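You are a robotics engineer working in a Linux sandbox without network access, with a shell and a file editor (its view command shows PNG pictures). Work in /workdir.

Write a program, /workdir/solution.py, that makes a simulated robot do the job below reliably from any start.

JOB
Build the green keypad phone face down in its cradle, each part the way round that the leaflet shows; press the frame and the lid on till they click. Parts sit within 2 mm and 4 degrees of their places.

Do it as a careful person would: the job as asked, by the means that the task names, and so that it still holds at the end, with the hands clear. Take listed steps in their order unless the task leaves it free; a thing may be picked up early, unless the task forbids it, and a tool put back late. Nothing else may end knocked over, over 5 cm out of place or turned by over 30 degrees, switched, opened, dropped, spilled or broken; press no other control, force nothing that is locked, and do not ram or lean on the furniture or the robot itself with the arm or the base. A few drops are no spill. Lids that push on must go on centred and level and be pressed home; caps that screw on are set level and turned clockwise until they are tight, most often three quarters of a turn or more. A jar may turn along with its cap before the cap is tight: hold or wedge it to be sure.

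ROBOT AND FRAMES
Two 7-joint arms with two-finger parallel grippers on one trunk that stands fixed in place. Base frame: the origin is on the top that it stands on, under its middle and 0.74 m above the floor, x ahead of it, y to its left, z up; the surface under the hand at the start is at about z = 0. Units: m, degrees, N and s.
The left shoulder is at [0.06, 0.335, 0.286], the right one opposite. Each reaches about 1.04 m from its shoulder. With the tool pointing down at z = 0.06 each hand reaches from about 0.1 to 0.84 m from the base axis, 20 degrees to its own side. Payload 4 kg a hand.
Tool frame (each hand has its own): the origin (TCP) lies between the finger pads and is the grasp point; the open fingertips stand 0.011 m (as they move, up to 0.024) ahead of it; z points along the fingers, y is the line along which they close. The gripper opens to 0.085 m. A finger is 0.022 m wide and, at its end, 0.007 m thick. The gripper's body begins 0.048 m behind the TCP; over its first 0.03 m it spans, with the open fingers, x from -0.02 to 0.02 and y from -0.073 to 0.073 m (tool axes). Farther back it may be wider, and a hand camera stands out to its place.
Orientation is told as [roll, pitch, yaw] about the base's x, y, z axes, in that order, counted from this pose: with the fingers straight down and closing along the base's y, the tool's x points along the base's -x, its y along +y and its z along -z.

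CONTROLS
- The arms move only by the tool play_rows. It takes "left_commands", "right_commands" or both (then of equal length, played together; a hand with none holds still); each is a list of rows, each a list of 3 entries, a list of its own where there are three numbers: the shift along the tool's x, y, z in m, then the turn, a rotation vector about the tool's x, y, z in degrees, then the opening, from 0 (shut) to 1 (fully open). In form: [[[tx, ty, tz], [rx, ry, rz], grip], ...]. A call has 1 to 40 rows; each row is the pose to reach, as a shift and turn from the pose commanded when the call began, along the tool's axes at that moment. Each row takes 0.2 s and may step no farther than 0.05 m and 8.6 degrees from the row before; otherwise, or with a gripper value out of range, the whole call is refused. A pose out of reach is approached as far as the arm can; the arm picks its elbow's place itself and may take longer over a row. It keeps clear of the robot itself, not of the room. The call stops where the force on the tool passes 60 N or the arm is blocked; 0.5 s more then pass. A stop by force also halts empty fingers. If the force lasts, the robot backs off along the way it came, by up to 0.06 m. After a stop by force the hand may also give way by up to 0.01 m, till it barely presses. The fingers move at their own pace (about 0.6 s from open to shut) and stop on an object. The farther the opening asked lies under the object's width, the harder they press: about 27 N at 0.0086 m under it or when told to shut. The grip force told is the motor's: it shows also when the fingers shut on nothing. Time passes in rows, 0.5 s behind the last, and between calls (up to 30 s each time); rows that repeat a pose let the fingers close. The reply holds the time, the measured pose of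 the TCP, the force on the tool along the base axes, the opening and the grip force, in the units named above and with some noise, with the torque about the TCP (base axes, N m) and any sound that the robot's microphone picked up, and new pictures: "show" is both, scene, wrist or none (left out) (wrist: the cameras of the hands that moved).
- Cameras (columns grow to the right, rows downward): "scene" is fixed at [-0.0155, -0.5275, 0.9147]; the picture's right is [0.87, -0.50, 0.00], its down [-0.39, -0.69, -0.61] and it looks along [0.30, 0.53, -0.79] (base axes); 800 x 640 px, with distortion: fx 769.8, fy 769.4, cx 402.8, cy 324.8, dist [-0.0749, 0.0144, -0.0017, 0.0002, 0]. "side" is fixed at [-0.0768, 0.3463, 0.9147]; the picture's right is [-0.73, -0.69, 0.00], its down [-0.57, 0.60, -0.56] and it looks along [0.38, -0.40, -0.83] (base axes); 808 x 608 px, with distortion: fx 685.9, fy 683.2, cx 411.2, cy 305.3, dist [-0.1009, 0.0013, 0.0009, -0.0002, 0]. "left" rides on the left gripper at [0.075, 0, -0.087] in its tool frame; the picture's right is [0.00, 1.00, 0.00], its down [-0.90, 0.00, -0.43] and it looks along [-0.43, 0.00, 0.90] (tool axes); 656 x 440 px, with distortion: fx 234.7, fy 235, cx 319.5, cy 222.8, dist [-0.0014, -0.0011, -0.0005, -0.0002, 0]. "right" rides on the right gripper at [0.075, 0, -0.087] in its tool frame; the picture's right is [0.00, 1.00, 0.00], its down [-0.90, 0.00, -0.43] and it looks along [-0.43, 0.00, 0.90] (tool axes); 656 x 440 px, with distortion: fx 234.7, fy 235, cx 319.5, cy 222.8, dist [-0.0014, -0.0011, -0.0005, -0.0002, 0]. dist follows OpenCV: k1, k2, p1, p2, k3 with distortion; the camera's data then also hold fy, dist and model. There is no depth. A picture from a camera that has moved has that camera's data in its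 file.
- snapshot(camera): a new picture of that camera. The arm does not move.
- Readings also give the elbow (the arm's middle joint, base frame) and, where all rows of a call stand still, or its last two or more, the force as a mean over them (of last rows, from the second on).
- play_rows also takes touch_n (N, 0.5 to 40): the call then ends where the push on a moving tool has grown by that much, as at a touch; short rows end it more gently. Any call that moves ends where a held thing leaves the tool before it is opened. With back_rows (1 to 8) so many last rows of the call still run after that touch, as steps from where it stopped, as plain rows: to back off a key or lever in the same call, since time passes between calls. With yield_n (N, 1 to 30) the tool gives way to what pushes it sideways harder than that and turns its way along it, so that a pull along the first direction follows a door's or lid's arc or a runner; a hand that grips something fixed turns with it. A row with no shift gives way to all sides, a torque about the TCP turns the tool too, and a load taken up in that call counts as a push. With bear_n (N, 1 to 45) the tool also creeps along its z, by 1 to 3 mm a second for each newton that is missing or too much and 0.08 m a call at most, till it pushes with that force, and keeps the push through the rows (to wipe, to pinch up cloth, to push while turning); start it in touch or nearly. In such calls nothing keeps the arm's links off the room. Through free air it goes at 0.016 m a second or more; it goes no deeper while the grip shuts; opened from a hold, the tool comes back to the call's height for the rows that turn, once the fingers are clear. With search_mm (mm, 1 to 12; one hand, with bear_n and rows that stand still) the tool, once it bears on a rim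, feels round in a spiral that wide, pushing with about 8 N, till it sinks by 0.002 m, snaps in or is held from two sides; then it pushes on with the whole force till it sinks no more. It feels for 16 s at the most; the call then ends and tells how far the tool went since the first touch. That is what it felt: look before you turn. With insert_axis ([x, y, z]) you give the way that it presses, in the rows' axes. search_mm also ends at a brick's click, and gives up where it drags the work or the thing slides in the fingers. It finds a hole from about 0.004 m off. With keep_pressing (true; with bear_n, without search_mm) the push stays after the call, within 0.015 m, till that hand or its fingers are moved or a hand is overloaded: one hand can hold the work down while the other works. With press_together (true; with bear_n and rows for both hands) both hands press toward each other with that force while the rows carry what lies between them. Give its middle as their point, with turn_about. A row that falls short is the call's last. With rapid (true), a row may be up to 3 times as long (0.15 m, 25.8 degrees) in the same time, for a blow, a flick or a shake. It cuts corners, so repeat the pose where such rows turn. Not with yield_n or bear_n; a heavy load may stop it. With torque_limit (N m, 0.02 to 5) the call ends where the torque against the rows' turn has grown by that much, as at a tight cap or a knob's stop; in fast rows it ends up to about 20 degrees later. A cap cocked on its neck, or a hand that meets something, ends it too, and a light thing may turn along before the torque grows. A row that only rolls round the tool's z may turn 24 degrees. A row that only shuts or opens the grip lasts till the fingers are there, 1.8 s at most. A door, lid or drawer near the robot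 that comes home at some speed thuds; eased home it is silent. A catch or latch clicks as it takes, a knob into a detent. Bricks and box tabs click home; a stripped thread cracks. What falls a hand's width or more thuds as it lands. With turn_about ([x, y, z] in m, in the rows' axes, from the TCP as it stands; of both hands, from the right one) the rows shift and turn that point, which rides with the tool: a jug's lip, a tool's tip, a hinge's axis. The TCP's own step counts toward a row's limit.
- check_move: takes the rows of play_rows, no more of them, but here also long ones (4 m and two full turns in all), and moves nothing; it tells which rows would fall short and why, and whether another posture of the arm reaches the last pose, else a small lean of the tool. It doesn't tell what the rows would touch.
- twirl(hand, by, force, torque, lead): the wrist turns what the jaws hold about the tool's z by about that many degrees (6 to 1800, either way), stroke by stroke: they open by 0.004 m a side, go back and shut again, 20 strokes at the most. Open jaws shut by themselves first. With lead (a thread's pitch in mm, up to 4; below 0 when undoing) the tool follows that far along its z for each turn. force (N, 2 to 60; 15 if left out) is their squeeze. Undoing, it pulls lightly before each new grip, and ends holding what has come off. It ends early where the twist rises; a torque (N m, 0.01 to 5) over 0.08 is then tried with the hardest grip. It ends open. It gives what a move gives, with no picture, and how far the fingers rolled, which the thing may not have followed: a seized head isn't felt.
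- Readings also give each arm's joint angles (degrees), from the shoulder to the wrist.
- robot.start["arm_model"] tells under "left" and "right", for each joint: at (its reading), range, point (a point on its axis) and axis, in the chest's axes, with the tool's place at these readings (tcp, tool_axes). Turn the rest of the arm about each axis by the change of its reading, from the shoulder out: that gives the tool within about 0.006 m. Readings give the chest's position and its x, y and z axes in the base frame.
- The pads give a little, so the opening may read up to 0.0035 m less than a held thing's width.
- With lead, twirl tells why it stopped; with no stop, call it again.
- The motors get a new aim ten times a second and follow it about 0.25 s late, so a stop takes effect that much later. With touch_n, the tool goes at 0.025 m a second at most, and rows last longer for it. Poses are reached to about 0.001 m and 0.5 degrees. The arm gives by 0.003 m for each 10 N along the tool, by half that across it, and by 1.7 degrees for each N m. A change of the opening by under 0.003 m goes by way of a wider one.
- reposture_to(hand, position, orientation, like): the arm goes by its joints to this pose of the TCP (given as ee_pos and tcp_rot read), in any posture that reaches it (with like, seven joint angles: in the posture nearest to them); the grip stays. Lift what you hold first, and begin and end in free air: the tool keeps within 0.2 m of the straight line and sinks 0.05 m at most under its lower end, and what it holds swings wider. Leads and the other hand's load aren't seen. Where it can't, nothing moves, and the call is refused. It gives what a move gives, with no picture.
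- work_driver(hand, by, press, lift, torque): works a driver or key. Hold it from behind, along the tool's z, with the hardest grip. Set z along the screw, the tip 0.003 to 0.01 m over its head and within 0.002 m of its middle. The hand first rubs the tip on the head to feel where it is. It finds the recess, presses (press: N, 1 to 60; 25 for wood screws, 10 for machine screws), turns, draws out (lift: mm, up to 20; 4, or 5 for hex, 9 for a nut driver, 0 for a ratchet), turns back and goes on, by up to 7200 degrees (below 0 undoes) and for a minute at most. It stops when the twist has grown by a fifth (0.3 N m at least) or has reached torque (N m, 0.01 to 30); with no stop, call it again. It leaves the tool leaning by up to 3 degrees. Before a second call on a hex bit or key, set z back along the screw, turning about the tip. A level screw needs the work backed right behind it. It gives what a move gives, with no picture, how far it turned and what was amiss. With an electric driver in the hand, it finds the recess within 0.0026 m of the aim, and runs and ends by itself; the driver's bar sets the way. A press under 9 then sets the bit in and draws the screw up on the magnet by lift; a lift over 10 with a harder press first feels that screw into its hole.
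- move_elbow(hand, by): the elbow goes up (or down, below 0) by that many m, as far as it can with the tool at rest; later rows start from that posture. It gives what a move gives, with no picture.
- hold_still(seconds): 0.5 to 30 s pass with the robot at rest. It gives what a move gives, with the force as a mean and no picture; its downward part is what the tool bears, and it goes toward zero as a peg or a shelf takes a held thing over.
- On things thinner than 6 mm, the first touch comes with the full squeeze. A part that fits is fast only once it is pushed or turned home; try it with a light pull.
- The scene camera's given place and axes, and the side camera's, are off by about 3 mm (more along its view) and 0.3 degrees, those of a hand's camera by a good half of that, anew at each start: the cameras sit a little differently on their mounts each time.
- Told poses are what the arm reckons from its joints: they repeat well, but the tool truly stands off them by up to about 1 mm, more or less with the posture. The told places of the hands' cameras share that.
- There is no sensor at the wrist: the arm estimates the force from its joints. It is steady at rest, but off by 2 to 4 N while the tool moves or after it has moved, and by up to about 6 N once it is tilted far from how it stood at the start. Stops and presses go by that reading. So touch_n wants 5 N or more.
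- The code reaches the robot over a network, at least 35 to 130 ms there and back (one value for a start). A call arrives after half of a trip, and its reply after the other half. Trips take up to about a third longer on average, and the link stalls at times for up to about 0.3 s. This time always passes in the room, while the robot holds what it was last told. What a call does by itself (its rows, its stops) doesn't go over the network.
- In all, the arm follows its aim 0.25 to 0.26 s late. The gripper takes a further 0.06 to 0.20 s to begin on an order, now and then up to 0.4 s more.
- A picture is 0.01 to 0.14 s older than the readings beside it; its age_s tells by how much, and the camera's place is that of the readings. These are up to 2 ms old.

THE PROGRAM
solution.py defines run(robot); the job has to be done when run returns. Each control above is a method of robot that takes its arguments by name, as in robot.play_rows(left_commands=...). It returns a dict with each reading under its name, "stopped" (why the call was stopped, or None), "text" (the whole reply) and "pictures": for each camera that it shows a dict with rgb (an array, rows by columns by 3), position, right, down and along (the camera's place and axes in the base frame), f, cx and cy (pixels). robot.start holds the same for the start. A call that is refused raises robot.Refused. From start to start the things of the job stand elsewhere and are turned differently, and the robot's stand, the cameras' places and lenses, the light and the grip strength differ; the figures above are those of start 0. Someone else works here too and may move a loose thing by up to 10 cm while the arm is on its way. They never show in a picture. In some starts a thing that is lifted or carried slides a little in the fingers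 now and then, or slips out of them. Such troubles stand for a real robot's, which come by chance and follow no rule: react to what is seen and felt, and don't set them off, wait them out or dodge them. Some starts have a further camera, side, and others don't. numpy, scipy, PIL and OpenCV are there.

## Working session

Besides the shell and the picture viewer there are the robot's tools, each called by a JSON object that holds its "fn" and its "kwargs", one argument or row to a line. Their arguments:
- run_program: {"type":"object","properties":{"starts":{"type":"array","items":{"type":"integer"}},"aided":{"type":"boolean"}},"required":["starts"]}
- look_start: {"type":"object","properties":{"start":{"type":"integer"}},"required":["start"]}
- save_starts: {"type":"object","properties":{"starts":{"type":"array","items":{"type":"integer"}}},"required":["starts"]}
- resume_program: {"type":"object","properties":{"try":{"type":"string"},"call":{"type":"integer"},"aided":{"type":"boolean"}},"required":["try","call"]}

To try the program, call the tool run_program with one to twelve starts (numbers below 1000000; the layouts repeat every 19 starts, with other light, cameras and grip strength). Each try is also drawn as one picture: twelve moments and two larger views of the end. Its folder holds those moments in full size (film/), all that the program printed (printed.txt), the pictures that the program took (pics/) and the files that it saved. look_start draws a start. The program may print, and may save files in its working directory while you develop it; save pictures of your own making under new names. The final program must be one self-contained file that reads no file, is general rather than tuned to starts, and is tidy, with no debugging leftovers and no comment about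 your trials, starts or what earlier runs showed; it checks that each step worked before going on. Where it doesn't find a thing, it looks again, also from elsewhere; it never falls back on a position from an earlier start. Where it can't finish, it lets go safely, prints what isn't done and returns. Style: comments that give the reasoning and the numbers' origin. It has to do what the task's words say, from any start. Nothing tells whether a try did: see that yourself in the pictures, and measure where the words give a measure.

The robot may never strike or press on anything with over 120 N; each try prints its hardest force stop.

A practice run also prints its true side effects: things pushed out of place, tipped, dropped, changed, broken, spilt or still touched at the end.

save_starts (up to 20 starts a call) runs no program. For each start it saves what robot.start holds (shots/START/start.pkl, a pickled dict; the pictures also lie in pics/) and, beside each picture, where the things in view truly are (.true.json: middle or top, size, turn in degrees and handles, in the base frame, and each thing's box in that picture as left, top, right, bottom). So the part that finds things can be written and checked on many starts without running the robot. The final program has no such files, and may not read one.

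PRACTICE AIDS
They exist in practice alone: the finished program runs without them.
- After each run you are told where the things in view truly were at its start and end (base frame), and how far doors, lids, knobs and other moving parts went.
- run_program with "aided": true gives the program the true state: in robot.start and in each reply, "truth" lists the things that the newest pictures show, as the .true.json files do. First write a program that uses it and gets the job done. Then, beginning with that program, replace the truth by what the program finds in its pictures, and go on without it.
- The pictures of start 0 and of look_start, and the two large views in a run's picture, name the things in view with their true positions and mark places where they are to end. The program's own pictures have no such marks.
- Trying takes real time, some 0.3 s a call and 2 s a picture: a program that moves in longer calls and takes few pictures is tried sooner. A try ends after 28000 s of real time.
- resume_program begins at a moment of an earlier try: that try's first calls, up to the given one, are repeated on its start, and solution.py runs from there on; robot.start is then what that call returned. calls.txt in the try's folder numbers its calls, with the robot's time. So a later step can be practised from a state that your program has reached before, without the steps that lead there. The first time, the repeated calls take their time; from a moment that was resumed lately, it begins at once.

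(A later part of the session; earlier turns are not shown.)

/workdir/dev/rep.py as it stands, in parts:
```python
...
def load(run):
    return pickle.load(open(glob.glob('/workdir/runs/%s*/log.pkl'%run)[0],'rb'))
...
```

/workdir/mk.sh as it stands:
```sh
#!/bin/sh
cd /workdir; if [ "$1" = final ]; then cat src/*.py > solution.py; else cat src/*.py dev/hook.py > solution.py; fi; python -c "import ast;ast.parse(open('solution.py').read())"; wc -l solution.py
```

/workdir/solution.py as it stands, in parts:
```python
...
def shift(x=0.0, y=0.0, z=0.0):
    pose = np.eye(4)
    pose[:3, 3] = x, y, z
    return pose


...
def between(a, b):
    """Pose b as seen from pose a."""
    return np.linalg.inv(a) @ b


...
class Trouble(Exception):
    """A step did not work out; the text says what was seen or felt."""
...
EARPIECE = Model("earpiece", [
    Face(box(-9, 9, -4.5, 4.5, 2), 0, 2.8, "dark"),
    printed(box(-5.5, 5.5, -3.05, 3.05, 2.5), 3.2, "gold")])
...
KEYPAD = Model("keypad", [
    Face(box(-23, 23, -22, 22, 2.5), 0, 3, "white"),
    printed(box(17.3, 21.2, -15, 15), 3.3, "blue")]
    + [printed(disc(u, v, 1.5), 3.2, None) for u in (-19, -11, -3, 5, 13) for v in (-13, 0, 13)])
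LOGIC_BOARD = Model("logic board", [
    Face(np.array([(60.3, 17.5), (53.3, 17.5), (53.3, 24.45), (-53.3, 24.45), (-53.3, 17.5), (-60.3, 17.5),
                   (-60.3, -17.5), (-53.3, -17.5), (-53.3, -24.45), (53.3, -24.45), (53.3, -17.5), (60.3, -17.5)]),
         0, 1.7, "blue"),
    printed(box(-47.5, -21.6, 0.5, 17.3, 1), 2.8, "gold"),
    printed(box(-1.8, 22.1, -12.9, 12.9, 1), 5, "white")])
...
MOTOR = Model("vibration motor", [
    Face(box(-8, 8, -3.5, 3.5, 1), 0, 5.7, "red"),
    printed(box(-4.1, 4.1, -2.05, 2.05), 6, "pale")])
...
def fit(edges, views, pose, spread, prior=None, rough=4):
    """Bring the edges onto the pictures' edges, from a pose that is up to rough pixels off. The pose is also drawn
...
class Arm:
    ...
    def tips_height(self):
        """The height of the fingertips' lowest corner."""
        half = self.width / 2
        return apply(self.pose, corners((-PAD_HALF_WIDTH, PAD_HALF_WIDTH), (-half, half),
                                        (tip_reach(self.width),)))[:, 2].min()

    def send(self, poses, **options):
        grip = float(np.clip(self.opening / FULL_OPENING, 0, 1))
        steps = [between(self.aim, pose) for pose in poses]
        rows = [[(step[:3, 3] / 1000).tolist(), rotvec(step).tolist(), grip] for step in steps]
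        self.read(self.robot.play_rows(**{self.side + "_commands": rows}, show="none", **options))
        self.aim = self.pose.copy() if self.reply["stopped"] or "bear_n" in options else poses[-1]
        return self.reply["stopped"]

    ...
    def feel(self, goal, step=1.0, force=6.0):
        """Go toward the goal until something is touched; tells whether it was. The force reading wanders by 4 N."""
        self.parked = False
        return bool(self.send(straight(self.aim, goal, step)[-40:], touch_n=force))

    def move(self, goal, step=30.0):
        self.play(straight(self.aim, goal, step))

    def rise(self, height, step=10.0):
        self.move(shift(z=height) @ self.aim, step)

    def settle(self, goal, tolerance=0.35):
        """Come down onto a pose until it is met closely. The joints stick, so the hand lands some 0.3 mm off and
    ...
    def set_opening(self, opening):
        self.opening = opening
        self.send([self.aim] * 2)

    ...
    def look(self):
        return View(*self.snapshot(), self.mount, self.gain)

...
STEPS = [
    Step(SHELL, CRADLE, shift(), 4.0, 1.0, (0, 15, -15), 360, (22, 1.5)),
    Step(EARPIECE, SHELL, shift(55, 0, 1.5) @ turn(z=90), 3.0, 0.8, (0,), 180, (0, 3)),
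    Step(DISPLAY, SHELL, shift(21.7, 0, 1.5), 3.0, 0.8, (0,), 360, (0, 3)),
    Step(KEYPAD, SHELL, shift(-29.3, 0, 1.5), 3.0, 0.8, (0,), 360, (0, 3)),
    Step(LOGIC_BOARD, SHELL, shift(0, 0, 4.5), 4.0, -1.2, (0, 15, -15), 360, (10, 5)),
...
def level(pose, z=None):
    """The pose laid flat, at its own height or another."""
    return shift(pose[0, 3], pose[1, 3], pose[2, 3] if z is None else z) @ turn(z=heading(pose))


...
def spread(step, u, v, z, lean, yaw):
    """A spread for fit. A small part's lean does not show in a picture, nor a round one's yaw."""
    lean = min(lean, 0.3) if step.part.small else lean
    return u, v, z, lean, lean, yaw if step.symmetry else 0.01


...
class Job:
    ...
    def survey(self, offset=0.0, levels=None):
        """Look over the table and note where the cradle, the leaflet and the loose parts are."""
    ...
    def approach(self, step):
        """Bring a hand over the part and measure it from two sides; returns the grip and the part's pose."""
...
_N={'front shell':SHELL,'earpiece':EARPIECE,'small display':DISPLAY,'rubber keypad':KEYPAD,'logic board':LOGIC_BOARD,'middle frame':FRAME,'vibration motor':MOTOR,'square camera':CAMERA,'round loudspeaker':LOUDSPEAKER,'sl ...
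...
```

```bash
cd /workdir && cat dev/e1.py | head -30; python - <<'E'
import sys; sys.path.insert(0,'dev')
from rep import *
for r in ('016_start9','016_start8'):
    L,V=load(r); prev=None; out=collections.defaultdict(list)
    for e in L:
        if e['kind']=='call' and e['f']=='play_rows':
            sd='left' if 'left_commands' in e['kw'] else 'right'; rp=e['reply']; ask=e['kw'][sd+'_commands'][-1][2]*85
            if prev and prev[0]-ask>8 and prev[0]<60:
                n={17:'earpiece',15:'vibration motor',19:'square camera'}.get(round(prev[0]))
                if n: out[n].append('%.1f/%.1f F%.0f dt%.1f t%d'%(rp[sd+'_gripper_width']*1000,ask,rp[sd+'_finger_force'],rp['t']-prev[1],e['truth'][n][2]))
            prev=(ask,rp['t'])
    for n,o in out.items(): print(r,n,' | '.join(o))
E
```

```text
def _assemble(self):
    self.survey(); BY={m:n for n,m in _N.items()}
    self.built[SHELL]=np.eye(4)
    for step in STEPS[1:5]:
        part=step.part; grip,pose=self.approach(step); arm=grip.arm; w=part.width; out=[]
        for name,tips,seq in (('ramp0',0.0,[list(np.arange(w+11,w-3.1,-1.0))]),('step0',0.0,[[w+3],[w-0.5],[w-4]]),('ramp.8',0.8,[list(np.arange(w+11,w-3.1,-1.0))]),('step.8',0.8,[[w+3],[w-0.5],[w-4]]),('direct0',0.0,[[w-4]]),('direct.8',0.8,[[w-4]])):
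            hold=shift(z=tips-step.tips)@grip.hold
            arm.opening=w+12; arm.move(shift(z=part.height+6)@pose@hold,12)
            pose,sup=fit(part.edges,[arm.look()],pose,(2,2,0.1,0.1,0.1,2),rough=4)
            goal=pose@hold; arm.settle(goal,0.5); s=''
            for call in seq:
                rows=[[[0,0,0],[0,0,0],float(o/85)] for o in call+call[-1:]]; t0=arm.reply['t']
                arm.read(arm.robot.play_rows(**{arm.side+'_commands':rows},show='none')); arm.opening=call[-1]
                s+=' %.1f/%.0fN'%(arm.width-w,arm.squeeze)
            dt=arm.reply['t']-t0
            arm.rise(5,2); t=_T[BY[part]]
            out.append('%s%s %.0fs t%s'%(name,s,dt,t.get('tilt')))
            if arm.squeeze<2 or t.get('tilt',0)>8: arm.set_opening(w+12); break
            arm.move(goal,2); arm.set_opening(w+12)
        print(part.name,' | '.join(out)); arm.rise(30); self.lying.pop(part)
Job.assemble=_assemble
016_start9 earpiece 9.2/6.5 F27 dt1.2 t8 | 9.2/6.5 F10 dt1.2 t30 | 8.8/5.0 F29 dt1.3 t0 | 9.2/5.0 F27 dt1.4 t19 | 9.2/6.5 F10 dt1.3 t2 | 9.2/6.5 F27 dt1.4 t15 | 9.2/5.0 F25 dt1.4 t10 | 9.2/5.0 F29 dt1.4 t1 | 8.8/6.5 F11 dt1.3 t1 | 8.8/6.5 F28 dt1.4 t1 | 8.8/5.0 F30 dt1.3 t0 | 9.2/5.0 F30 dt1.4 t3 | 8.8/6.5 F26 dt1.3 t0 | 9.2/6.5 F28 dt1.4 t5 | 8.8/5.0 F29 dt1.2 t0 | 8.8/5.0 F29 dt1.2 t0
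016_start9 vibration motor 7.2/4.5 F35 dt1.4 t3 | 7.2/4.5 F10 dt1.2 t1 | 6.8/3.0 F37 dt1.4 t0 | 7.2/3.0 F29 dt1.4 t2 | 6.8/4.5 F10 dt1.2 t0 | 6.8/4.5 F37 dt1.4 t1 | 6.8/3.0 F38 dt1.2 t0 | 6.8/3.0 F37 dt1.4 t2 | 6.8/4.5 F10 dt1.2 t0 | 6.8/4.5 F35 dt1.7 t0 | 7.2/3.0 F37 dt1.4 t1 | 7.2/3.0 F20 dt1.9 t1 | 6.8/4.5 F35 dt1.2 t2 | 7.2/4.5 F10 dt1.2 t3 | 6.8/3.0 F37 dt1.2 t1 | 7.2/3.0 F20 dt1.7 t3
016_start9 square camera 10.8/8.5 F10 dt1.2 t0 | 11.2/8.5 F21 dt1.4 t2 | 10.8/7.0 F22 dt1.2 t0 | 11.2/7.0 F22 dt1.4 t2 | 10.8/8.5 F11 dt1.7 t0 | 11.2/8.5 F20 dt1.4 t2 | 10.8/7.0 F22 dt1.2 t0 | 11.2/7.0 F22 dt1.2 t2 | 11.2/8.5 F12 dt1.7 t2 | 10.8/8.5 F21 dt1.2 t1 | 10.8/7.0 F22 dt1.2 t0 | 10.8/7.0 F22 dt1.2 t1 | 10.8/8.5 F11 dt1.7 t0 | 10.8/8.5 F20 dt1.2 t1 | 11.2/7.0 F22 dt1.3 t0 | 11.2/7.0 F21 dt1.2 t4
016_start8 earpiece 9.1/6.5 F10 dt1.1 t2 | 8.8/6.5 F7 dt1.2 t0 | 8.8/5.0 F13 dt1.2 t0 | 8.8/5.0 F14 dt1.2 t0 | 9.1/6.5 F9 dt1.2 t9 | 8.8/6.5 F6 dt1.1 t2 | 9.1/5.0 F12 dt1.2 t4 | 8.8/5.0 F14 dt1.2 t1 | 8.8/6.5 F8 dt1.1 t0 | 3.1/6.5 F16 dt1.2 t89
016_start8 vibration motor 6.8/4.5 F8 dt1.1 t0 | 7.3/4.5 F35 dt1.2 t5 | 7.3/3.0 F35 dt1.2 t1 | 6.8/3.0 F17 dt1.1 t1 | 6.8/4.5 F8 dt1.1 t0 | 6.8/4.5 F36 dt1.2 t0 | 6.8/3.0 F36 dt1.2 t0 | 6.8/3.0 F17 dt1.1 t1 | 6.8/4.5 F8 dt1.2 t0 | 7.3/4.5 F35 dt1.2 t3 | 6.8/3.0 F17 dt1.4 t0 | 6.8/3.0 F15 dt1.3 t1 | 6.8/4.5 F8 dt1.2 t0 | 7.3/4.5 F34 dt1.3 t5 | 6.8/3.0 F36 dt1.2 t0 | 6.8/3.0 F35 dt1.2 t1
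016_start8 square camera 11.2/8.5 F11 dt1.1 t0 | 10.9/8.5 F7 dt1.2 t1 | 10.9/7.0 F12 dt1.2 t0 | 10.9/7.0 F13 dt1.2 t0 | 10.9/8.5 F7 dt1.1 t0 | 10.9/8.5 F20 dt1.1 t2 | 10.9/7.0 F16 dt1.4 t0 | 10.9/7.0 F15 dt1.2 t0 | 10.9/8.5 F8 dt1.3 t0 | 11.2/8.5 F20 dt1.4 t2 | 10.9/7.0 F16 dt1.3 t0 | 10.9/7.0 F14 dt1.1 t2 | 10.9/8.5 F7 dt1.1 t0 | 10.9/8.5 F20 dt1.4 t1 | 10.9/7.0 F16 dt1.2 t0 | 10.9/7.0 F15 dt1.2 t1
```

```bash
cd /workdir && cat > dev/x_grip.py <<'E'

def _exp(self):
    self.survey(); self.seat=lambda step:self.cradle@step.seat; out=[]
    for step in STEPS:
        part=step.part
        if part not in (EARPIECE,KEYPAD,LOGIC_BOARD,MOTOR): continue
        name=[k for k,m in _N.items() if m is part][0]
        try:
            grip,pose=self.approach(step); arm=grip.arm
            arm.opening=part.width+8
            arm.move(shift(z=part.height+4-step.tips)@pose@grip.hold,12)
            view=arm.look(); pose=fit(part.edges,[view],pose,spread(step,2,2,.3,.3,1),rough=3)[0]
            arm.feel(shift(z=-14-step.tips)@pose@grip.hold,1.5)
            pose=level(pose,arm.tips_height()+7); out=[]; side=1
            tips=-2.2 if part is LOGIC_BOARD else 0.3 if part.height<4 else 2.4
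            for seq in ((2.5,-0.8,3,-3),(0.8,4,-3),(1.2,-3),(0.3,4,-3)):
                for off in (0.9,0.9,0.5,1.3,0.5):
                    arm.settle(pose@shift(0,off*side,tips-step.tips)@grip.hold,0.4); side=-side
                    ts=[]
                    for o in seq:
                        arm.opening=part.width+o; arm.send([arm.aim]); t=_T[name]
                        if o<2.6: ts.append('%d'%t['tilt'])
                    out.append('/'.join(ts)+('+%d'%round(t['centre'][2]*1000-15-part.height/2) if t['centre'][2]*1000-15-part.height/2>0.9 else ''))
                    bad=abs(arm.width-part.width)>1.5
                    pose=pose@shift(0,between(pose,arm.pose)[1,3])
                    arm.set_opening(part.width+8)
                    if bad or _T[name]['tilt']>5: out.append('X'); raise Trouble('x')
                out.append('|')
        except Trouble as t: pass
        print(name[-8:],' '.join(out)); arm.aim=arm.pose.copy(); arm.rise(40)
Job.assemble=_exp
E
./mk.sh; cat dev/x_grip.py >> solution.py
```

```text
1202 solution.py
```

{"fn": "run_program", "kwargs": {
  "starts": [9,8],
  "aided": true
}}

```text
start 9: the program ran to its end; ended at 746 s after 568 calls; force stops 0; side effects: none; picture: runs/017_start9/film.png
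truly, at the start (base frame, m): front shell middle [0.398, 0.185, 0.019], turned -94.0 degrees; rubber keypad middle [0.273, 0.195, 0.017], turned -94.0 degrees; small display middle [0.266, 0.101, 0.017], turned -94.0 degrees; earpiece middle [0.212, -0.303, 0.017], turned -89.0 degrees; logic board middle [0.391, 0.092, 0.017], turned -94.0 degrees; round loudspeaker middle [0.257, -0.302, 0.018], turned -89.0 degrees; square camera middle [0.258, -0.358, 0.018], turned -89.0 degrees; vibration motor middle [0.213, -0.359, 0.018], turned -89.0 degrees; slim battery middle [0.231, -0.24, 0.018], turned -89.0 degrees; middle frame middle [0.356, -0.249, 0.014], turned -89.0 degrees; battery lid middle [0.349, -0.386, 0.012], turned -178.0 degrees; keypad phone leaflet middle [0.598, -0.068, 0.133], turned -89.0 degrees; rear parts board middle [0.312, -0.297, 0.008], turned -89.0 degrees; front parts board middle [0.35, 0.142, 0.008], turned -94.0 degrees
truly, at the end (base frame, m): front shell middle [0.398, 0.185, 0.019], turned -94.0 degrees; rubber keypad middle [0.273, 0.196, 0.017], turned -94.0 degrees; small display middle [0.266, 0.101, 0.017], turned -94.0 degrees; earpiece middle [0.22, -0.303, 0.01], turned -91.0 degrees; logic board middle [0.391, 0.091, 0.017], turned -94.0 degrees; round loudspeaker middle [0.257, -0.302, 0.018], turned -89.0 degrees; square camera middle [0.258, -0.358, 0.018], turned -89.0 degrees; vibration motor middle [0.213, -0.36, 0.018], turned -89.0 degrees; slim battery middle [0.231, -0.24, 0.018], turned -89.0 degrees; middle frame middle [0.356, -0.249, 0.014], turned -89.0 degrees; battery lid middle [0.349, -0.386, 0.012], turned -178.0 degrees; rear parts board middle [0.312, -0.297, 0.008], turned -89.0 degrees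; black rubber pad middle [0.14, -0.765, 0.018], turned -90.0 degrees; pink phone body middle [0.24, -0.765, 0.019], turned -90.0 degrees; phone parts board middle [0.24, -0.765, 0.008], turned -90.0 degrees; white phone screen middle [0.34, -0.765, 0.016], turned -90.0 degrees
earpiece 0/4/0 0/3/2+1 0/3/0 0/2/0 0/0/0 | 0/4+1 0/1 0/1 0/0 0/3 | 0/2 0/2 0/4+1 0/1 0/1 | 6/1 16/1 0/0 X
r keypad 0/4/2 0/3/2 0/1/0 0/7/2 0/1/1 | 0/2 0/3+1 0/3+1 0/2 0/2 | 0/2 0/1 0/2 0/1 0/0 | 0/2 0/1 0/2 0/1 0/2 |
ic board 0/0/0 0/1/0 0/0/0 0/0/1 0/1/0 | 0/1 0/2 0/2 0/2 0/2 | 0/1 0/1 0/0 0/1 0/0 | 0/1 0/1 0/1 0/1 0/1 |
on motor 0/3/0 0/3/0 0/3/0 0/8/3+1 0/5/2 | 0/2+1 0/2+1 0/1 0/2+1 0/1 | 0/1+1 0/4 0/1+1 0/1+1 0/0 | 0/7 0/0 0/1+1 5/0 0/1 |
calls 568 t 746.1

start 8: the program ran to its end; ended at 775 s after 606 calls; force stops 0; side effects: none; picture: runs/017_start8/film.png
truly, at the start (base frame, m): front shell middle [0.395, 0.286, 0.019], turned -82.0 degrees; rubber keypad middle [0.271, 0.269, 0.017], turned -82.0 degrees; small display middle [0.284, 0.176, 0.017], turned -82.0 degrees; earpiece middle [0.249, -0.16, 0.017], turned -69.0 degrees; logic board middle [0.408, 0.193, 0.017], turned -82.0 degrees; round loudspeaker middle [0.292, -0.144, 0.018], turned -69.0 degrees; square camera middle [0.311, -0.197, 0.018], turned -69.0 degrees; vibration motor middle [0.269, -0.213, 0.018], turned -69.0 degrees; slim battery middle [0.246, -0.095, 0.018], turned -69.0 degrees; middle frame middle [0.125, 0.076, 0.006], turned -12.0 degrees; battery lid middle [0.439, -0.154, 0.012], turned -149.0 degrees; rear parts board middle [0.342, -0.121, 0.008], turned -69.0 degrees; front parts board middle [0.357, 0.233, 0.008], turned -82.0 degrees; keypad phone leaflet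 middle [0.624, 0.081, 0.133], turned -90.0 degrees; red scrap tray middle [0.31, 0.545, 0.011], turned -90.0 degrees
truly, at the end (base frame, m): front shell middle [0.395, 0.286, 0.019], turned -82.0 degrees; rubber keypad middle [0.271, 0.268, 0.017], turned -82.0 degrees; small display middle [0.284, 0.176, 0.017], turned -82.0 degrees; earpiece middle [0.25, -0.162, 0.017], turned -69.0 degrees; logic board middle [0.407, 0.195, 0.017], turned -82.0 degrees; round loudspeaker middle [0.292, -0.144, 0.018], turned -69.0 degrees; square camera middle [0.311, -0.197, 0.018], turned -69.0 degrees; vibration motor middle [0.27, -0.214, 0.018], turned -69.0 degrees; slim battery middle [0.246, -0.095, 0.018], turned -69.0 degrees; middle frame middle [0.125, 0.076, 0.006], turned -12.0 degrees; battery lid middle [0.439, -0.154, 0.012], turned -149.0 degrees; rear parts board middle [0.342, -0.121, 0.008], turned -69.0 degrees; black rubber pad middle [0.14, -0.615, 0.018], turned -90.0 degrees; pink phone body middle [0.24, -0.615, 0.019], turned -90.0 degrees; phone parts board middle [0.24, -0.615, 0.008], turned -90.0 degrees; press base middle [0.315, -0.82, 0.035], turned -90.0 degrees
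earpiece 0/3/0 0/1/2 0/0/0 0/3/0 0/1/0 | 4/1 0/0 0/1 0/1 0/1 | 0/1+1 0/2 0/0 0/3 0/1 | 0/1 0/1 0/1 0/1 0/1 |
r keypad 0/2/1 0/1/0 0/3/2 0/3/1 0/3/1 | 0/1 0/2 0/2 0/2 0/1 | 0/2 0/2 0/1+1 0/1 0/1 | 0/3 0/2 0/0 0/1 0/1 |
ic board 0/0/1 0/0/0 0/1/0 0/0/0 0/0/1 | 0/1 0/0 0/1 0/0 0/1 | 0/0 0/1 0/1 0/0 0/1 | 0/1 0/1 0/0 0/1 0/1 |
on motor 0/0/0 0/2/1 0/2/0 0/2/1 0/3/0 | 6/1+1 0/1 0/1 0/0 0/1 | 0/1 0/0 0/0 0/4+1 0/1 | 0/0 0/1 0/1 0/0 0/1 |
calls 606 t 775.1
```

```bash
cd /workdir && ls . src dev && cat mk.sh && wc -l src/*.py && cat src/10_head.py src/20_models.py
```

```text
.:
dev
mk.sh
out
pics
runs
shots
solution.py
src
start0

dev:
ba.py
base.py
c1.py
cal1.py
col.py
collect.py
data.py
e1.py
f1.py
f2.py
f3.py
g1.py
g2.py
g3.py
g4.py
g5.py
g6.py
g7.py
g8.py
h1.py
h2.py
hook.py
k1.py
k2.py
k3.py
k4.py
kin0.py
lib.py
m1.py
m2.py
m3.py
m4.py
m5.py
meas.py
n1.py
p1.py
rep.py
t1.py
v1.py
v2.py
v3.py
x_grip.py
x_pocket.py

src:
10_head.py
20_models.py
30_vision.py
40_arm.py
50_task.py
#!/bin/sh
cd /workdir; if [ "$1" = final ]; then cat src/*.py > solution.py; else cat src/*.py dev/hook.py > solution.py; fi; python -c "import ast;ast.parse(open('solution.py').read())"; wc -l solution.py
   53 src/10_head.py
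  155 src/20_models.py
  246 src/30_vision.py
  257 src/40_arm.py
  456 src/50_task.py
 1167 total
import collections
import copy
import itertools

import cv2
import numpy as np
from scipy.spatial.transform import Rotation


# ------------------------------------------------------------------ poses

def shift(x=0.0, y=0.0, z=0.0):
    pose = np.eye(4)
    pose[:3, 3] = x, y, z
    return pose


def turn(x=0.0, y=0.0, z=0.0):
    """The pose that turns by this rotation vector."""
    pose = np.eye(4)
    pose[:3, :3] = Rotation.from_rotvec([x, y, z], degrees=True).as_matrix()
    return pose


def rotvec(pose):
    return Rotation.from_matrix(pose[:3, :3]).as_rotvec(degrees=True)


def apply(pose, points):
    return np.asarray(points, float) @ pose[:3, :3].T + pose[:3, 3]


def between(a, b):
    """Pose b as seen from pose a."""
    return np.linalg.inv(a) @ b


def heading(pose):
    """Direction of a pose's x axis in the table plane (its y axis is read: that stays level when a tool leans)."""
    return np.degrees(np.arctan2(-pose[0, 1], pose[1, 1]))


def wrap(angle, period=360.0):
    return (angle + period / 2) % period - period / 2


def norm(vector):
    return float(np.linalg.norm(vector))


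class Trouble(Exception):
    """A step did not work out; the text says what was seen or felt."""



# ------------------------------------------------------------------ what the things look like

# A paint is a box in the colour space of View: lightness, red over green, blue over yellow.
# The boxes hold what the hand cameras show of each surface in light and shade, once the mat is balanced.
PAINTS = {
    "black": ((3.0, 4.35), (-0.10, 0.08), (-0.05, 0.20)),
    "glass": ((3.0, 4.60), (-0.30, 0.04), (-0.05, 0.20)),   # black that mirrors, amid green
    "dark": ((3.0, 4.50), (-0.04, 0.16), (-0.25, 0.12)),    # a narrow black into which gold or copper bleeds
    "slate": ((3.9, 4.65), (-0.04, 0.04), (-0.02, 0.07)),
    "cream": ((4.9, 5.62), (0.00, 0.07), (-0.18, -0.07)),
    "white": ((4.8, 5.62), (-0.01, 0.06), (-0.07, 0.00)),
    "green": ((3.6, 5.00), (-0.80, -0.42), (-0.08, 0.03)),
    "blue": ((4.2, 5.00), (-0.48, -0.12), (0.20, 0.75)),
    "gold": ((4.5, 5.55), (0.08, 0.27), (-0.75, -0.28)),
    "orange": ((4.2, 5.20), (0.27, 0.58), (-1.30, -0.55)),
    "copper": ((4.2, 5.05), (0.18, 0.42), (-0.80, -0.25)),
    "red": ((4.1, 5.00), (0.42, 1.10), (-0.60, -0.15)),
    "pale": ((4.8, 5.62), (-0.01, 0.25), (-0.15, 0.02)),   # a small bright patch into which red bleeds
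    "paper": ((4.3, 5.62), (-0.01, 0.07), (-0.14, -0.02)),
    "mat": ((4.4, 5.30), (-0.27, -0.17), (0.01, 0.09)),
}

# A face is a prism over an outline (anticlockwise), from one height to another; a print has no thickness.
Face = collections.namedtuple("Face", "outline low top paint")
# Samples of edges: foot and top of the wall, the directions outward and along, the paints on both sides, and
# whether the edge belongs to a narrow stripe, which a rough pose would mistake for its neighbour.
Edges = collections.namedtuple("Edges", "low top normal tangent inside outside narrow face")


def box(u0, u1, v0, v1, corner=0.0):
    corners = [(u1 - corner, v1 - corner), (u0 + corner, v1 - corner), (u0 + corner, v0 + corner),
               (u1 - corner, v0 + corner)]
    angles = np.radians(np.linspace(0, 90, 7 if corner else 1))
    return np.vstack([np.add(centre, corner * np.c_[np.cos(angles + k * np.pi / 2), np.sin(angles + k * np.pi / 2)])
                      for k, centre in enumerate(corners)])


def disc(u, v, radius):
    angles = np.linspace(0, 2 * np.pi, 48, endpoint=False)
    return np.c_[u + radius * np.cos(angles), v + radius * np.sin(angles)]


def along(outline, spacing):
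    """Evenly spaced points on an outline with their outward normals."""
    sides = np.roll(outline, -1, axis=0) - outline
    lengths = np.linalg.norm(sides, axis=1)
    ends = np.cumsum(lengths)
    count = max(8, int(ends[-1] / spacing))
    runs = (np.arange(count) + 0.5) / count * ends[-1]
    index = np.searchsorted(ends, runs)
    direction = sides[index] / lengths[index, None]
    points = outline[index] + direction * (runs - ends[index] + lengths[index])[:, None]
    return points, direction[:, ::-1] * (1, -1)


class Model:
    """A thing as its body and the faces on it, in its own frame: u toward the phone's top end, v across, z up
    from its underside. From these come probes (spots of known paint) and edge samples."""

    def __init__(self, name, faces, height=None):
        self.name, self.faces = name, faces
        self.body = faces[0]
        self.length, self.width = np.ptp(self.body.outline, axis=0)
        self.height = height or max(face.top for face in faces)
        self.small = self.length < 30
        self.sample_edges()
        self.place_probes()

    def uppermost(self, point, below):
        """The number of the last face before this one that covers the point, or -1."""
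        covering = [index for index, face in enumerate(self.faces[:below])
                    if cv2.pointPolygonTest(face.outline.astype(np.float32), tuple(map(float, point)), False) > 0]
        return covering[-1] if covering else -1

    def sample_edges(self):
        samples = []
        for index, face in enumerate(self.faces):
            narrow = not self.small and np.ptp(face.outline, axis=0).min() < 3
            for point, normal in zip(*along(face.outline, 0.7 if self.small else 1.5)):
                if self.uppermost(point - 0.5 * normal, len(self.faces)) == index:
                    under = self.uppermost(point + 0.7 * normal, index)
                    samples.append(((*point, face.low), (*point, face.top), (*normal, 0), (-normal[1], normal[0], 0),
                                    face.paint or "", under >= 0 and self.faces[under].paint or "", narrow, index))
        self.edges = Edges(*map(np.array, zip(*samples)))

    def place_probes(self):
        """Groups of spots: one for each paint, and a ring round the body where its paint must not be.

        Colours bleed by about two pixels, so the spots keep 3 mm from borders where there is room for that."""
        cell = 0.25
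        origin = self.body.outline.min(axis=0) - 1
        paints = np.zeros((np.ptp(self.body.outline, axis=0)[::-1] / cell + 9).astype(int), np.uint8)
        names = [None] + list(dict.fromkeys(face.paint for face in self.faces if face.paint))
        for face in self.faces:
            cv2.fillPoly(paints, [np.round((face.outline - origin) / cell).astype(np.int32)], names.index(face.paint))
        points, normals = along(self.body.outline, (self.length + self.width) / 12)
        self.probes = [(self.body.paint, False, points + (2.5 if self.small else 3.5) * normals)]
        for number, paint in enumerate(names[1:], 1):
            depth = cv2.distanceTransform((paints == number).astype(np.uint8), cv2.DIST_L2, 5) * cell
            spots = np.argwhere(depth >= min(3.0, 0.7 * depth.max()))[:, ::-1] * cell + origin
            chosen = [spots[0]]
            gaps = np.full(len(spots), np.inf)
            for _ in range(10 if self.small or number > 1 else 28):   # each as far as can be from those before
                gaps = np.minimum(gaps, np.linalg.norm(spots - chosen[-1], axis=1))
                chosen.append(spots[gaps.argmax()])
            self.probes.append((paint, True, np.array(chosen)))


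def printed(outline, height, paint):
    return Face(outline, height, height, paint)


# All sizes were measured in close pictures from the hand cameras.
PHONE = box(-63, 63, -27, 27, 7)
CRADLE = Model("cradle", [
    Face(box(-82.15, 82.15, -41.9, 41.9, 7), -12, 0, "cream"),
    printed(np.array([[80, 0], [70, 10], [70, -10]], float), 0.3, "red")])
SHELL = Model("front shell", [
    Face(PHONE, 0, 3.4, "green"),
    printed(box(-0.3, 43.5, -17.9, 17.9, 1), 1.5, "glass"),
    printed(box(-49.9, -8.8, -19.8, 19.8, 3), 1.5, None)], height=8.4)
EARPIECE = Model("earpiece", [
    Face(box(-9, 9, -4.5, 4.5, 2), 0, 2.8, "dark"),
    printed(box(-5.5, 5.5, -3.05, 3.05, 2.5), 3.2, "gold")])
DISPLAY = Model("display", [
    Face(box(-25, 25, -19.9, 19.9), 0, 3, "white"),
    printed(box(-24.8, -10.8, -12, 12), 3.4, "orange")])
KEYPAD = Model("keypad", [
    Face(box(-23, 23, -22, 22, 2.5), 0, 3, "white"),
    printed(box(17.3, 21.2, -15, 15), 3.3, "blue")]
    + [printed(disc(u, v, 1.5), 3.2, None) for u in (-19, -11, -3, 5, 13) for v in (-13, 0, 13)])
LOGIC_BOARD = Model("logic board", [
    Face(np.array([(60.3, 17.5), (53.3, 17.5), (53.3, 24.45), (-53.3, 24.45), (-53.3, 17.5), (-60.3, 17.5),
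                   (-60.3, -17.5), (-53.3, -17.5), (-53.3, -24.45), (53.3, -24.45), (53.3, -17.5), (60.3, -17.5)]),
         0, 1.7, "blue"),
    printed(box(-47.5, -21.6, 0.5, 17.3, 1), 2.8, "gold"),
    printed(box(-1.8, 22.1, -12.9, 12.9, 1), 5, "white")])
FRAME = Model("middle frame", [Face(PHONE, 0, 7, "slate")]
              + [printed(box(-0.6, 4.5, v - 1.25, v + 1.25), 7.3, "gold") for v in (-6, -10, -14)], height=12)
MOTOR = Model("vibration motor", [
    Face(box(-8, 8, -3.5, 3.5, 1), 0, 5.7, "red"),
    printed(box(-4.1, 4.1, -2.05, 2.05), 6, "pale")])
CAMERA = Model("square camera", [
    Face(box(-5.5, 5.5, -5.5, 5.5, 1), 0, 4.8, "copper"),
    printed(disc(0, 0, 4.35), 6, "dark")])
LOUDSPEAKER = Model("loudspeaker", [
    Face(disc(0, 0, 10), 0, 5.7, "white"),
    printed(disc(0, 0, 7.85), 6, "black")])
BATTERY = Model("battery", [
    Face(box(-28, 28, -19, 19, 1.5), 0, 6, "cream"),
    printed(box(19, 27.8, -18.8, 18.8), 6, "red")])
LID = Model("lid", [Face(PHONE, 0, 9, "green"), printed(disc(50.2, 0, 6.65), 9.2, "glass")]
            + [printed(box(u - 0.9, u + 0.9, -18, 18), 9, None) for u in range(-50, -15, 5)])
```

```bash
cd /workdir && cat src/30_vision.py
```

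```text
# ------------------------------------------------------------------ finding things in the hand cameras

FULL_OPENING = 85.0
# A hand camera's told place in the tool frame; its axes are the picture's right, its down and the line of sight.
TOLD_MOUNT = shift(75, 0, -87.5) @ turn(y=-25.5) @ turn(z=90)
MAT_COLOUR = np.array([92.0, 120.0, 112.0])   # the mat in neutral light; each camera is balanced to it


def tip_reach(opening):
    """How far the fingertips stand ahead of the TCP: they swing on 57 mm links (fitted to touches on a plate)."""
    return 24.4 - 57.15 + np.sqrt(57.15 ** 2 - (opening / 2 - 5.5) ** 2)


def colour_gain(pictures):
    """What to multiply a camera's colours by. The mat is the commonest greenish surface above the fingers."""
    pixels = np.vstack([picture["rgb"][:250].reshape(-1, 3) for picture in pictures]) + 4.0
    red, blue = np.log(pixels[:, 0] / pixels[:, 1]), np.log(pixels[:, 2] / pixels[:, 1])
    on_mat = (-0.5 < red) & (red < -0.12) & (-0.25 < blue) & (blue < 0.12) & (pixels[:, 1] > 45)
    return MAT_COLOUR / (np.median(pixels[on_mat], axis=0) - 4) if on_mat.any() else np.ones(3)


def corners(xs, ys, zs):
    return np.array(list(itertools.product(xs, ys, zs)), float)


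def sample(image, pixels):
    pixels = pixels.astype(np.float32)
    return cv2.remap(image, pixels[..., 0], pixels[..., 1], cv2.INTER_LINEAR, borderMode=cv2.BORDER_REPLICATE)


class View:
    """One picture of a hand camera with the pose of its hand."""

    def __init__(self, picture, tool, opening, mount, gain):
        self.picture, self.tool = picture, tool
        self.camera = tool @ mount
        self.image = cv2.GaussianBlur((picture["rgb"] * gain).astype(np.float32), (0, 0), 0.6)
        # In logarithms shade changes only the lightness; the 20 keeps the grain of dark pixels down.
        red, green, blue = np.moveaxis(np.log(self.image + 20), 2, 0)
        self.colour = (red + green + blue) / 3, red - green, blue - (red + green) / 2
        self.maps = {}
        self.hidden = np.zeros(red.shape, np.uint8)
        self.hide_hand(opening)

    def project(self, points):
        x, y, depth = np.moveaxis(apply(np.linalg.inv(self.camera), points), -1, 0)
        x, y = x / np.maximum(depth, 1), y / np.maximum(depth, 1)
        k1, k2, p1, p2, k3 = self.picture.get("dist", np.zeros(5))
        r2 = np.minimum(x * x + y * y, 4)
        stretch = 1 + r2 * (k1 + r2 * (k2 + r2 * k3))
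        column = (x * stretch + 2 * p1 * x * y + p2 * (r2 + 2 * x * x)) * self.picture["f"]
        row = (y * stretch + 2 * p2 * x * y + p1 * (r2 + 2 * y * y)) * self.picture.get("fy", self.picture["f"])
        return np.stack([column + self.picture["cx"], row + self.picture["cy"]], axis=-1)

    def frame_edge(self, pose, points, tangents, normals):
        """Where edge samples lie in the picture, and the directions along and outward there."""
        pixels, ahead, outside = (self.project(apply(pose, points + 0.1 * step)) for step in (0, tangents, normals))
        lengthwise = (ahead - pixels) / (np.linalg.norm(ahead - pixels, axis=1, keepdims=True) + 1e-9)
        across = lengthwise[:, ::-1] * (-1, 1)
        return pixels, lengthwise, across * np.sign(((outside - pixels) * across).sum(axis=1, keepdims=True))

    def hull(self, pose, points):
        """A mask of what a convex solid covers in the picture."""
        mask = np.zeros_like(self.hidden)
        pixels = np.clip(self.project(apply(pose, points)), -5000, 5000)
        return cv2.fillConvexPoly(mask, cv2.convexHull(np.round(pixels).astype(np.int32)), 1)

    def hide_hand(self, opening):
        half, tip = opening / 2, tip_reach(opening)
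        solids = [corners((-20, 20), (-34, 34), (-70, -48))]
        for sign in (1, -1):
            pad = corners((-11.5, 11.5), (sign * half, sign * (half + 8)), (tip - 38, tip))
            knuckle = corners((-15, 15), (sign * (half + 4), sign * (half + 24)), (tip - 52, tip - 30))
            root = corners((-20, 20), (sign * 24, sign * 66), (-62, -56))
            solids += [pad, np.vstack([knuckle, corners((-9, 9), (sign * (half + 10),), (tip - 8,))]),
                       np.vstack([knuckle, root])]
        for solid in solids:
            self.hidden |= self.hull(self.tool, solid)

    def without(self, *things):
        """The same view with these things (model, pose) counted as being in the way."""
        view = copy.copy(self)
        for model, pose in things:
            solid = [(*point, z) for point in model.body.outline for z in (0, model.height)]
            view.hidden = view.hidden | self.hull(pose, solid)
        return view

    def sees(self, pixels, margin=1):
        hidden = cv2.dilate(self.hidden, np.ones((2 * margin + 1,) * 2, np.uint8))
        hidden = cv2.copyMakeBorder(hidden[4:-4, 4:-4], 4, 4, 4, 4, cv2.BORDER_CONSTANT, value=1)
        return sample(hidden, pixels[None] if pixels.ndim == 2 else pixels).reshape(pixels.shape[:-1]) == 0

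    def unlike(self, paint):
        """Per pixel: 0 where the colour is this paint's, rising to 1 where it is clearly another."""
        if paint not in self.maps:
            distance = sum(((channel - np.clip(channel, *limits)) / slack) ** 2
                           for channel, limits, slack in zip(self.colour, PAINTS[paint], (0.2, 0.06, 0.06)))
            self.maps[paint] = (distance / (1 + distance)).astype(np.float32)
        return self.maps[paint]


def search(model, views, guess, reach, angles, step, allowed=None):
    """Slide and turn the model's probes in the plane of the guess; the best misfit (0 to 1) and its pose."""
    pad = int((np.hypot(model.length, model.width) / 2 + 4) / step) + 1
    count = int(reach / step)
    ticks = np.arange(-count - pad, count + pad + 1) * step
    us, vs = np.meshgrid(ticks, ticks, indexing="ij")
    points = apply(guess, np.stack([us, vs, np.full_like(us, model.body.top)], axis=-1))
    pixels = [view.project(points) for view in views]
    # A spot that no view shows counts as undecided.
    shown = [view.sees(spots).astype(np.float32) for view, spots in zip(views, pixels)]
    maps = {}
    for paint in {group[0] for group in model.probes}:
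        unlike = sum(seen * sample(view.unlike(paint), spots) for view, spots, seen in zip(views, pixels, shown))
        maps[paint, True] = (unlike + 0.005) / (sum(shown) + 0.01)
        maps[paint, False] = 1 - maps[paint, True]
    size = 2 * count + 1
    barred = np.zeros((size, size), np.float32)
    if allowed:
        barred += ~allowed(points[pad:-pad, pad:-pad])
    best = np.inf, guess
    for angle in angles:
        rotation = turn(z=angle)
        total = barred.copy()
        for paint, wanted, spots in model.probes:
            cells = np.round(spots @ rotation[:2, :2].T / step).astype(int) + pad
            misfit = sum(maps[paint, wanted][i:i + size, j:j + size] for i, j in cells) / len(cells)
            total += misfit ** 2 / len(model.probes)   # squared, so that no group can be made up for by the others
        i, j = np.unravel_index(total.argmin(), total.shape)
        if total[i, j] < best[0] ** 2:
            best = float(total[i, j]) ** 0.5, guess @ shift((i - count) * step, (j - count) * step) @ rotation
    return best


def match_edges(edges, pose, view, reach):
    """Look across each visible edge sample for the picture's edge, up to reach pixels off.

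    Returns the samples (model frame), their normals in the picture, the pixels found and a weight (0: none)."""
    pixels, tangent, normal = view.frame_edge(pose, edges.top, edges.tangent, edges.normal)
    # Where a wall shows, its top, its foot and its shadow lie side by side and cannot be told apart.
    wall = ((view.project(apply(pose, edges.low)) - pixels) * normal).sum(axis=1)
    offsets = np.arange(-reach - 2, reach + 2.01, 0.5)
    line = pixels[:, None] + offsets[:, None] * normal[:, None]
    profile = sum(sample(view.image, line + side * tangent[:, None]) for side in (-0.8, 0, 0.8)) / 3
    slope = np.linalg.norm(profile[:, 2:] - profile[:, :-2], axis=2)[:, 2:-2]   # at offsets[3:-3]
    # Crossing outward, the inside paint has to end or the outside paint has to begin.
    change = np.zeros_like(slope)
    for paints, sign in ((edges.inside, 1), (edges.outside, -1)):
        for paint in set(paints) - {""}:
            unlike = sample(view.unlike(paint), line[paints == paint])
            change[paints == paint] += sign * (unlike[:, 6:] - unlike[:, :-6])
    peaks = (slope[:, 1:-1] >= slope[:, :-2]) & (slope[:, 1:-1] > slope[:, 2:])
    sharpness = slope - cv2.erode(slope, np.ones((1, 9), np.uint8))   # a shadow's rim is soft
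    merit = peaks * sharpness[:, 1:-1] ** 0.75 * np.clip(change[:, 1:-1] + 0.3, 0, 0.8)
    merit *= np.exp(-0.5 * (offsets[4:-4] / reach) ** 2)
    at, rows = merit.argmax(axis=1), np.arange(len(pixels))
    before, peak, after = (slope[rows, at + k] for k in range(3))
    offset = offsets[4 + at] + 0.25 * (before - after) / np.minimum(before - 2 * peak + after, -1e-6)
    weight = np.clip((peak - 3) / 12, 0, 1) * np.clip(change[rows, at + 1] * 2 + 0.3, 0, 1) * peaks[rows, at]
    used = view.sees(pixels, 3) & (wall < 0.5) & ~(edges.narrow & (reach > 2))
    extra = dict(face=edges.face[used], index=rows[used])
    return edges.top[used], normal[used], (pixels + offset[:, None] * normal)[used], weight[used], extra


def nudged(pose, step):
    return pose @ shift(*step[:3]) @ turn(*step[3:])


def fit(edges, views, pose, spread, prior=None, rough=4):
    """Bring the edges onto the pictures' edges, from a pose that is up to rough pixels off. The pose is also drawn
    toward the prior one (else the first), with this spread along and about its own axes.

    Returns the pose and the share of the visible edge that was found there."""
    prior, spread = pose if prior is None else prior, np.array(spread, float)
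    for reach in (rough, rough, 3, 2, 2):
        tolerance = reach if reach > 2 else 1.0
        matches = [(view, *match_edges(edges, pose, view, reach)[:4]) for view in views]
        weight = np.concatenate([match[4] for match in matches])
        if weight.sum() < 8:
            return pose, 0.0

        def misses(pose):
            return np.concatenate([((view.project(apply(pose, points)) - found) * normal).sum(axis=1)
                                   for view, points, normal, found, _ in matches])

        for _ in range(3):
            miss = misses(pose)
            slopes = np.array([(misses(nudged(pose, step)) - miss) / 0.01 for step in np.eye(6) * 0.01]).T
            trust = weight * np.clip(1 - (miss / tolerance) ** 2, 0, 1) ** 2
            # Neighbouring samples err alike: a picture counts as 20 measurements, each good to 0.25 pixels.
            trust *= 20 * len(views) / len(miss) / 0.25 ** 2
            drift = between(prior, pose)
            drift = np.r_[drift[:3, 3], rotvec(drift)]
            system = slopes.T @ (slopes * trust[:, None]) + np.diag(spread ** -2)
            pose = nudged(pose, np.linalg.solve(system, -slopes.T @ (trust * miss) - drift / spread ** 2))
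    return pose, float(np.mean((abs(misses(pose)) < 0.8) & (weight > 0.1)))


def find_mount(views):
    """The camera's true place on its hand, from views with the fingers wide open.

    The hand stands still in its camera's pictures, so in their mean it is sharp against a blur. Five of its edges
    on each side (tool frame, dark on the inside) are slid until they lie on the strongest contrast."""
    tip, samples = tip_reach(FULL_OPENING), []
    for side in (1, -1):
        y = side * FULL_OPENING / 2
        for start, end, outward in (
                ((-10, y, tip - 26), (-10, y, tip - 5), (-1, 0, 0)),                            # pad's far edge
                ((-6, y, tip - 0.3), (6, y, tip - 0.3), (0, 0, 1)),                             # its tip
                ((11, y + 2 * side, tip - 34), (11, y + 2 * side, tip - 4), (0, side, 0)),      # rubber on metal
                ((11, y + 3 * side, tip - 36.8), (11, y + 6 * side, tip - 36.8), (0, 0, 1)),    # metal's rear end
                ((10.8, 9 * side, -48.8), (10.8, 14 * side, -48.8), (0, 0, 1))):                # the body's front
            samples += [(point, np.subtract(end, start) / 100, outward) for point in np.linspace(start, end, 10)]
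    points, tangents, normals = map(np.array, zip(*samples))
    view, grey = views[0], np.mean([view.image.mean(axis=2) for view in views], axis=0)
    across = view.frame_edge(view.tool, points, tangents, normals)[2]
    offset = np.zeros(3)
    for step in (0.55, 0.12, 0.03):   # the first grid spans 5.5 mm each way, over three times the usual error
        trials = offset + corners(*[np.arange(-10, 11) * step] * 3)
        pixels = view.project(apply(view.tool, points + trials[:, None]))
        contrast = sample(grey, pixels + 0.8 * across) - sample(grey, pixels - 0.8 * across)
        offset = trials[(np.sign(contrast) * np.sqrt(abs(contrast))).mean(axis=1).argmax()]
    return shift(*-offset) @ TOLD_MOUNT


def find_leaflet(views, cradle):
    """The leaflet's foot as the line x = a + b y: mat or a parts board lie before it and paper behind it."""
    ys = cradle[1, 3] + np.arange(-200, 201, 8)
    xs = cradle[0, 3] + np.arange(60, 300, 2)
    points = corners(xs, ys, [0]).reshape(len(xs), len(ys), 3)
    paper = []
    for view in views:
        pixels = view.project(points)
        paper.append(np.where(view.sees(pixels), 1 - sample(view.unlike("paper"), pixels), 0.0))
    paper = np.max(paper, axis=0).astype(np.float32)
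    begins = np.zeros_like(paper)
    begins[4:-4] = sum(paper[4 + k:len(xs) - 4 + k] - paper[4 - k:len(xs) - 4 - k] for k in (1, 2, 3, 4)) / 4
    columns = np.broadcast_to(np.arange(len(ys)), paper.shape)
    lines = []
    for slope in np.arange(-0.3, 0.301, 0.01):
        rows = np.arange(len(xs))[:, None] + slope * (ys - cradle[1, 3]) / 2
        score = sample(begins, np.stack([columns, rows], axis=-1)).mean(axis=1)
        lines.append((score.max(), xs[score.argmax()] - slope * cradle[1, 3], slope))
    return max(lines)
```

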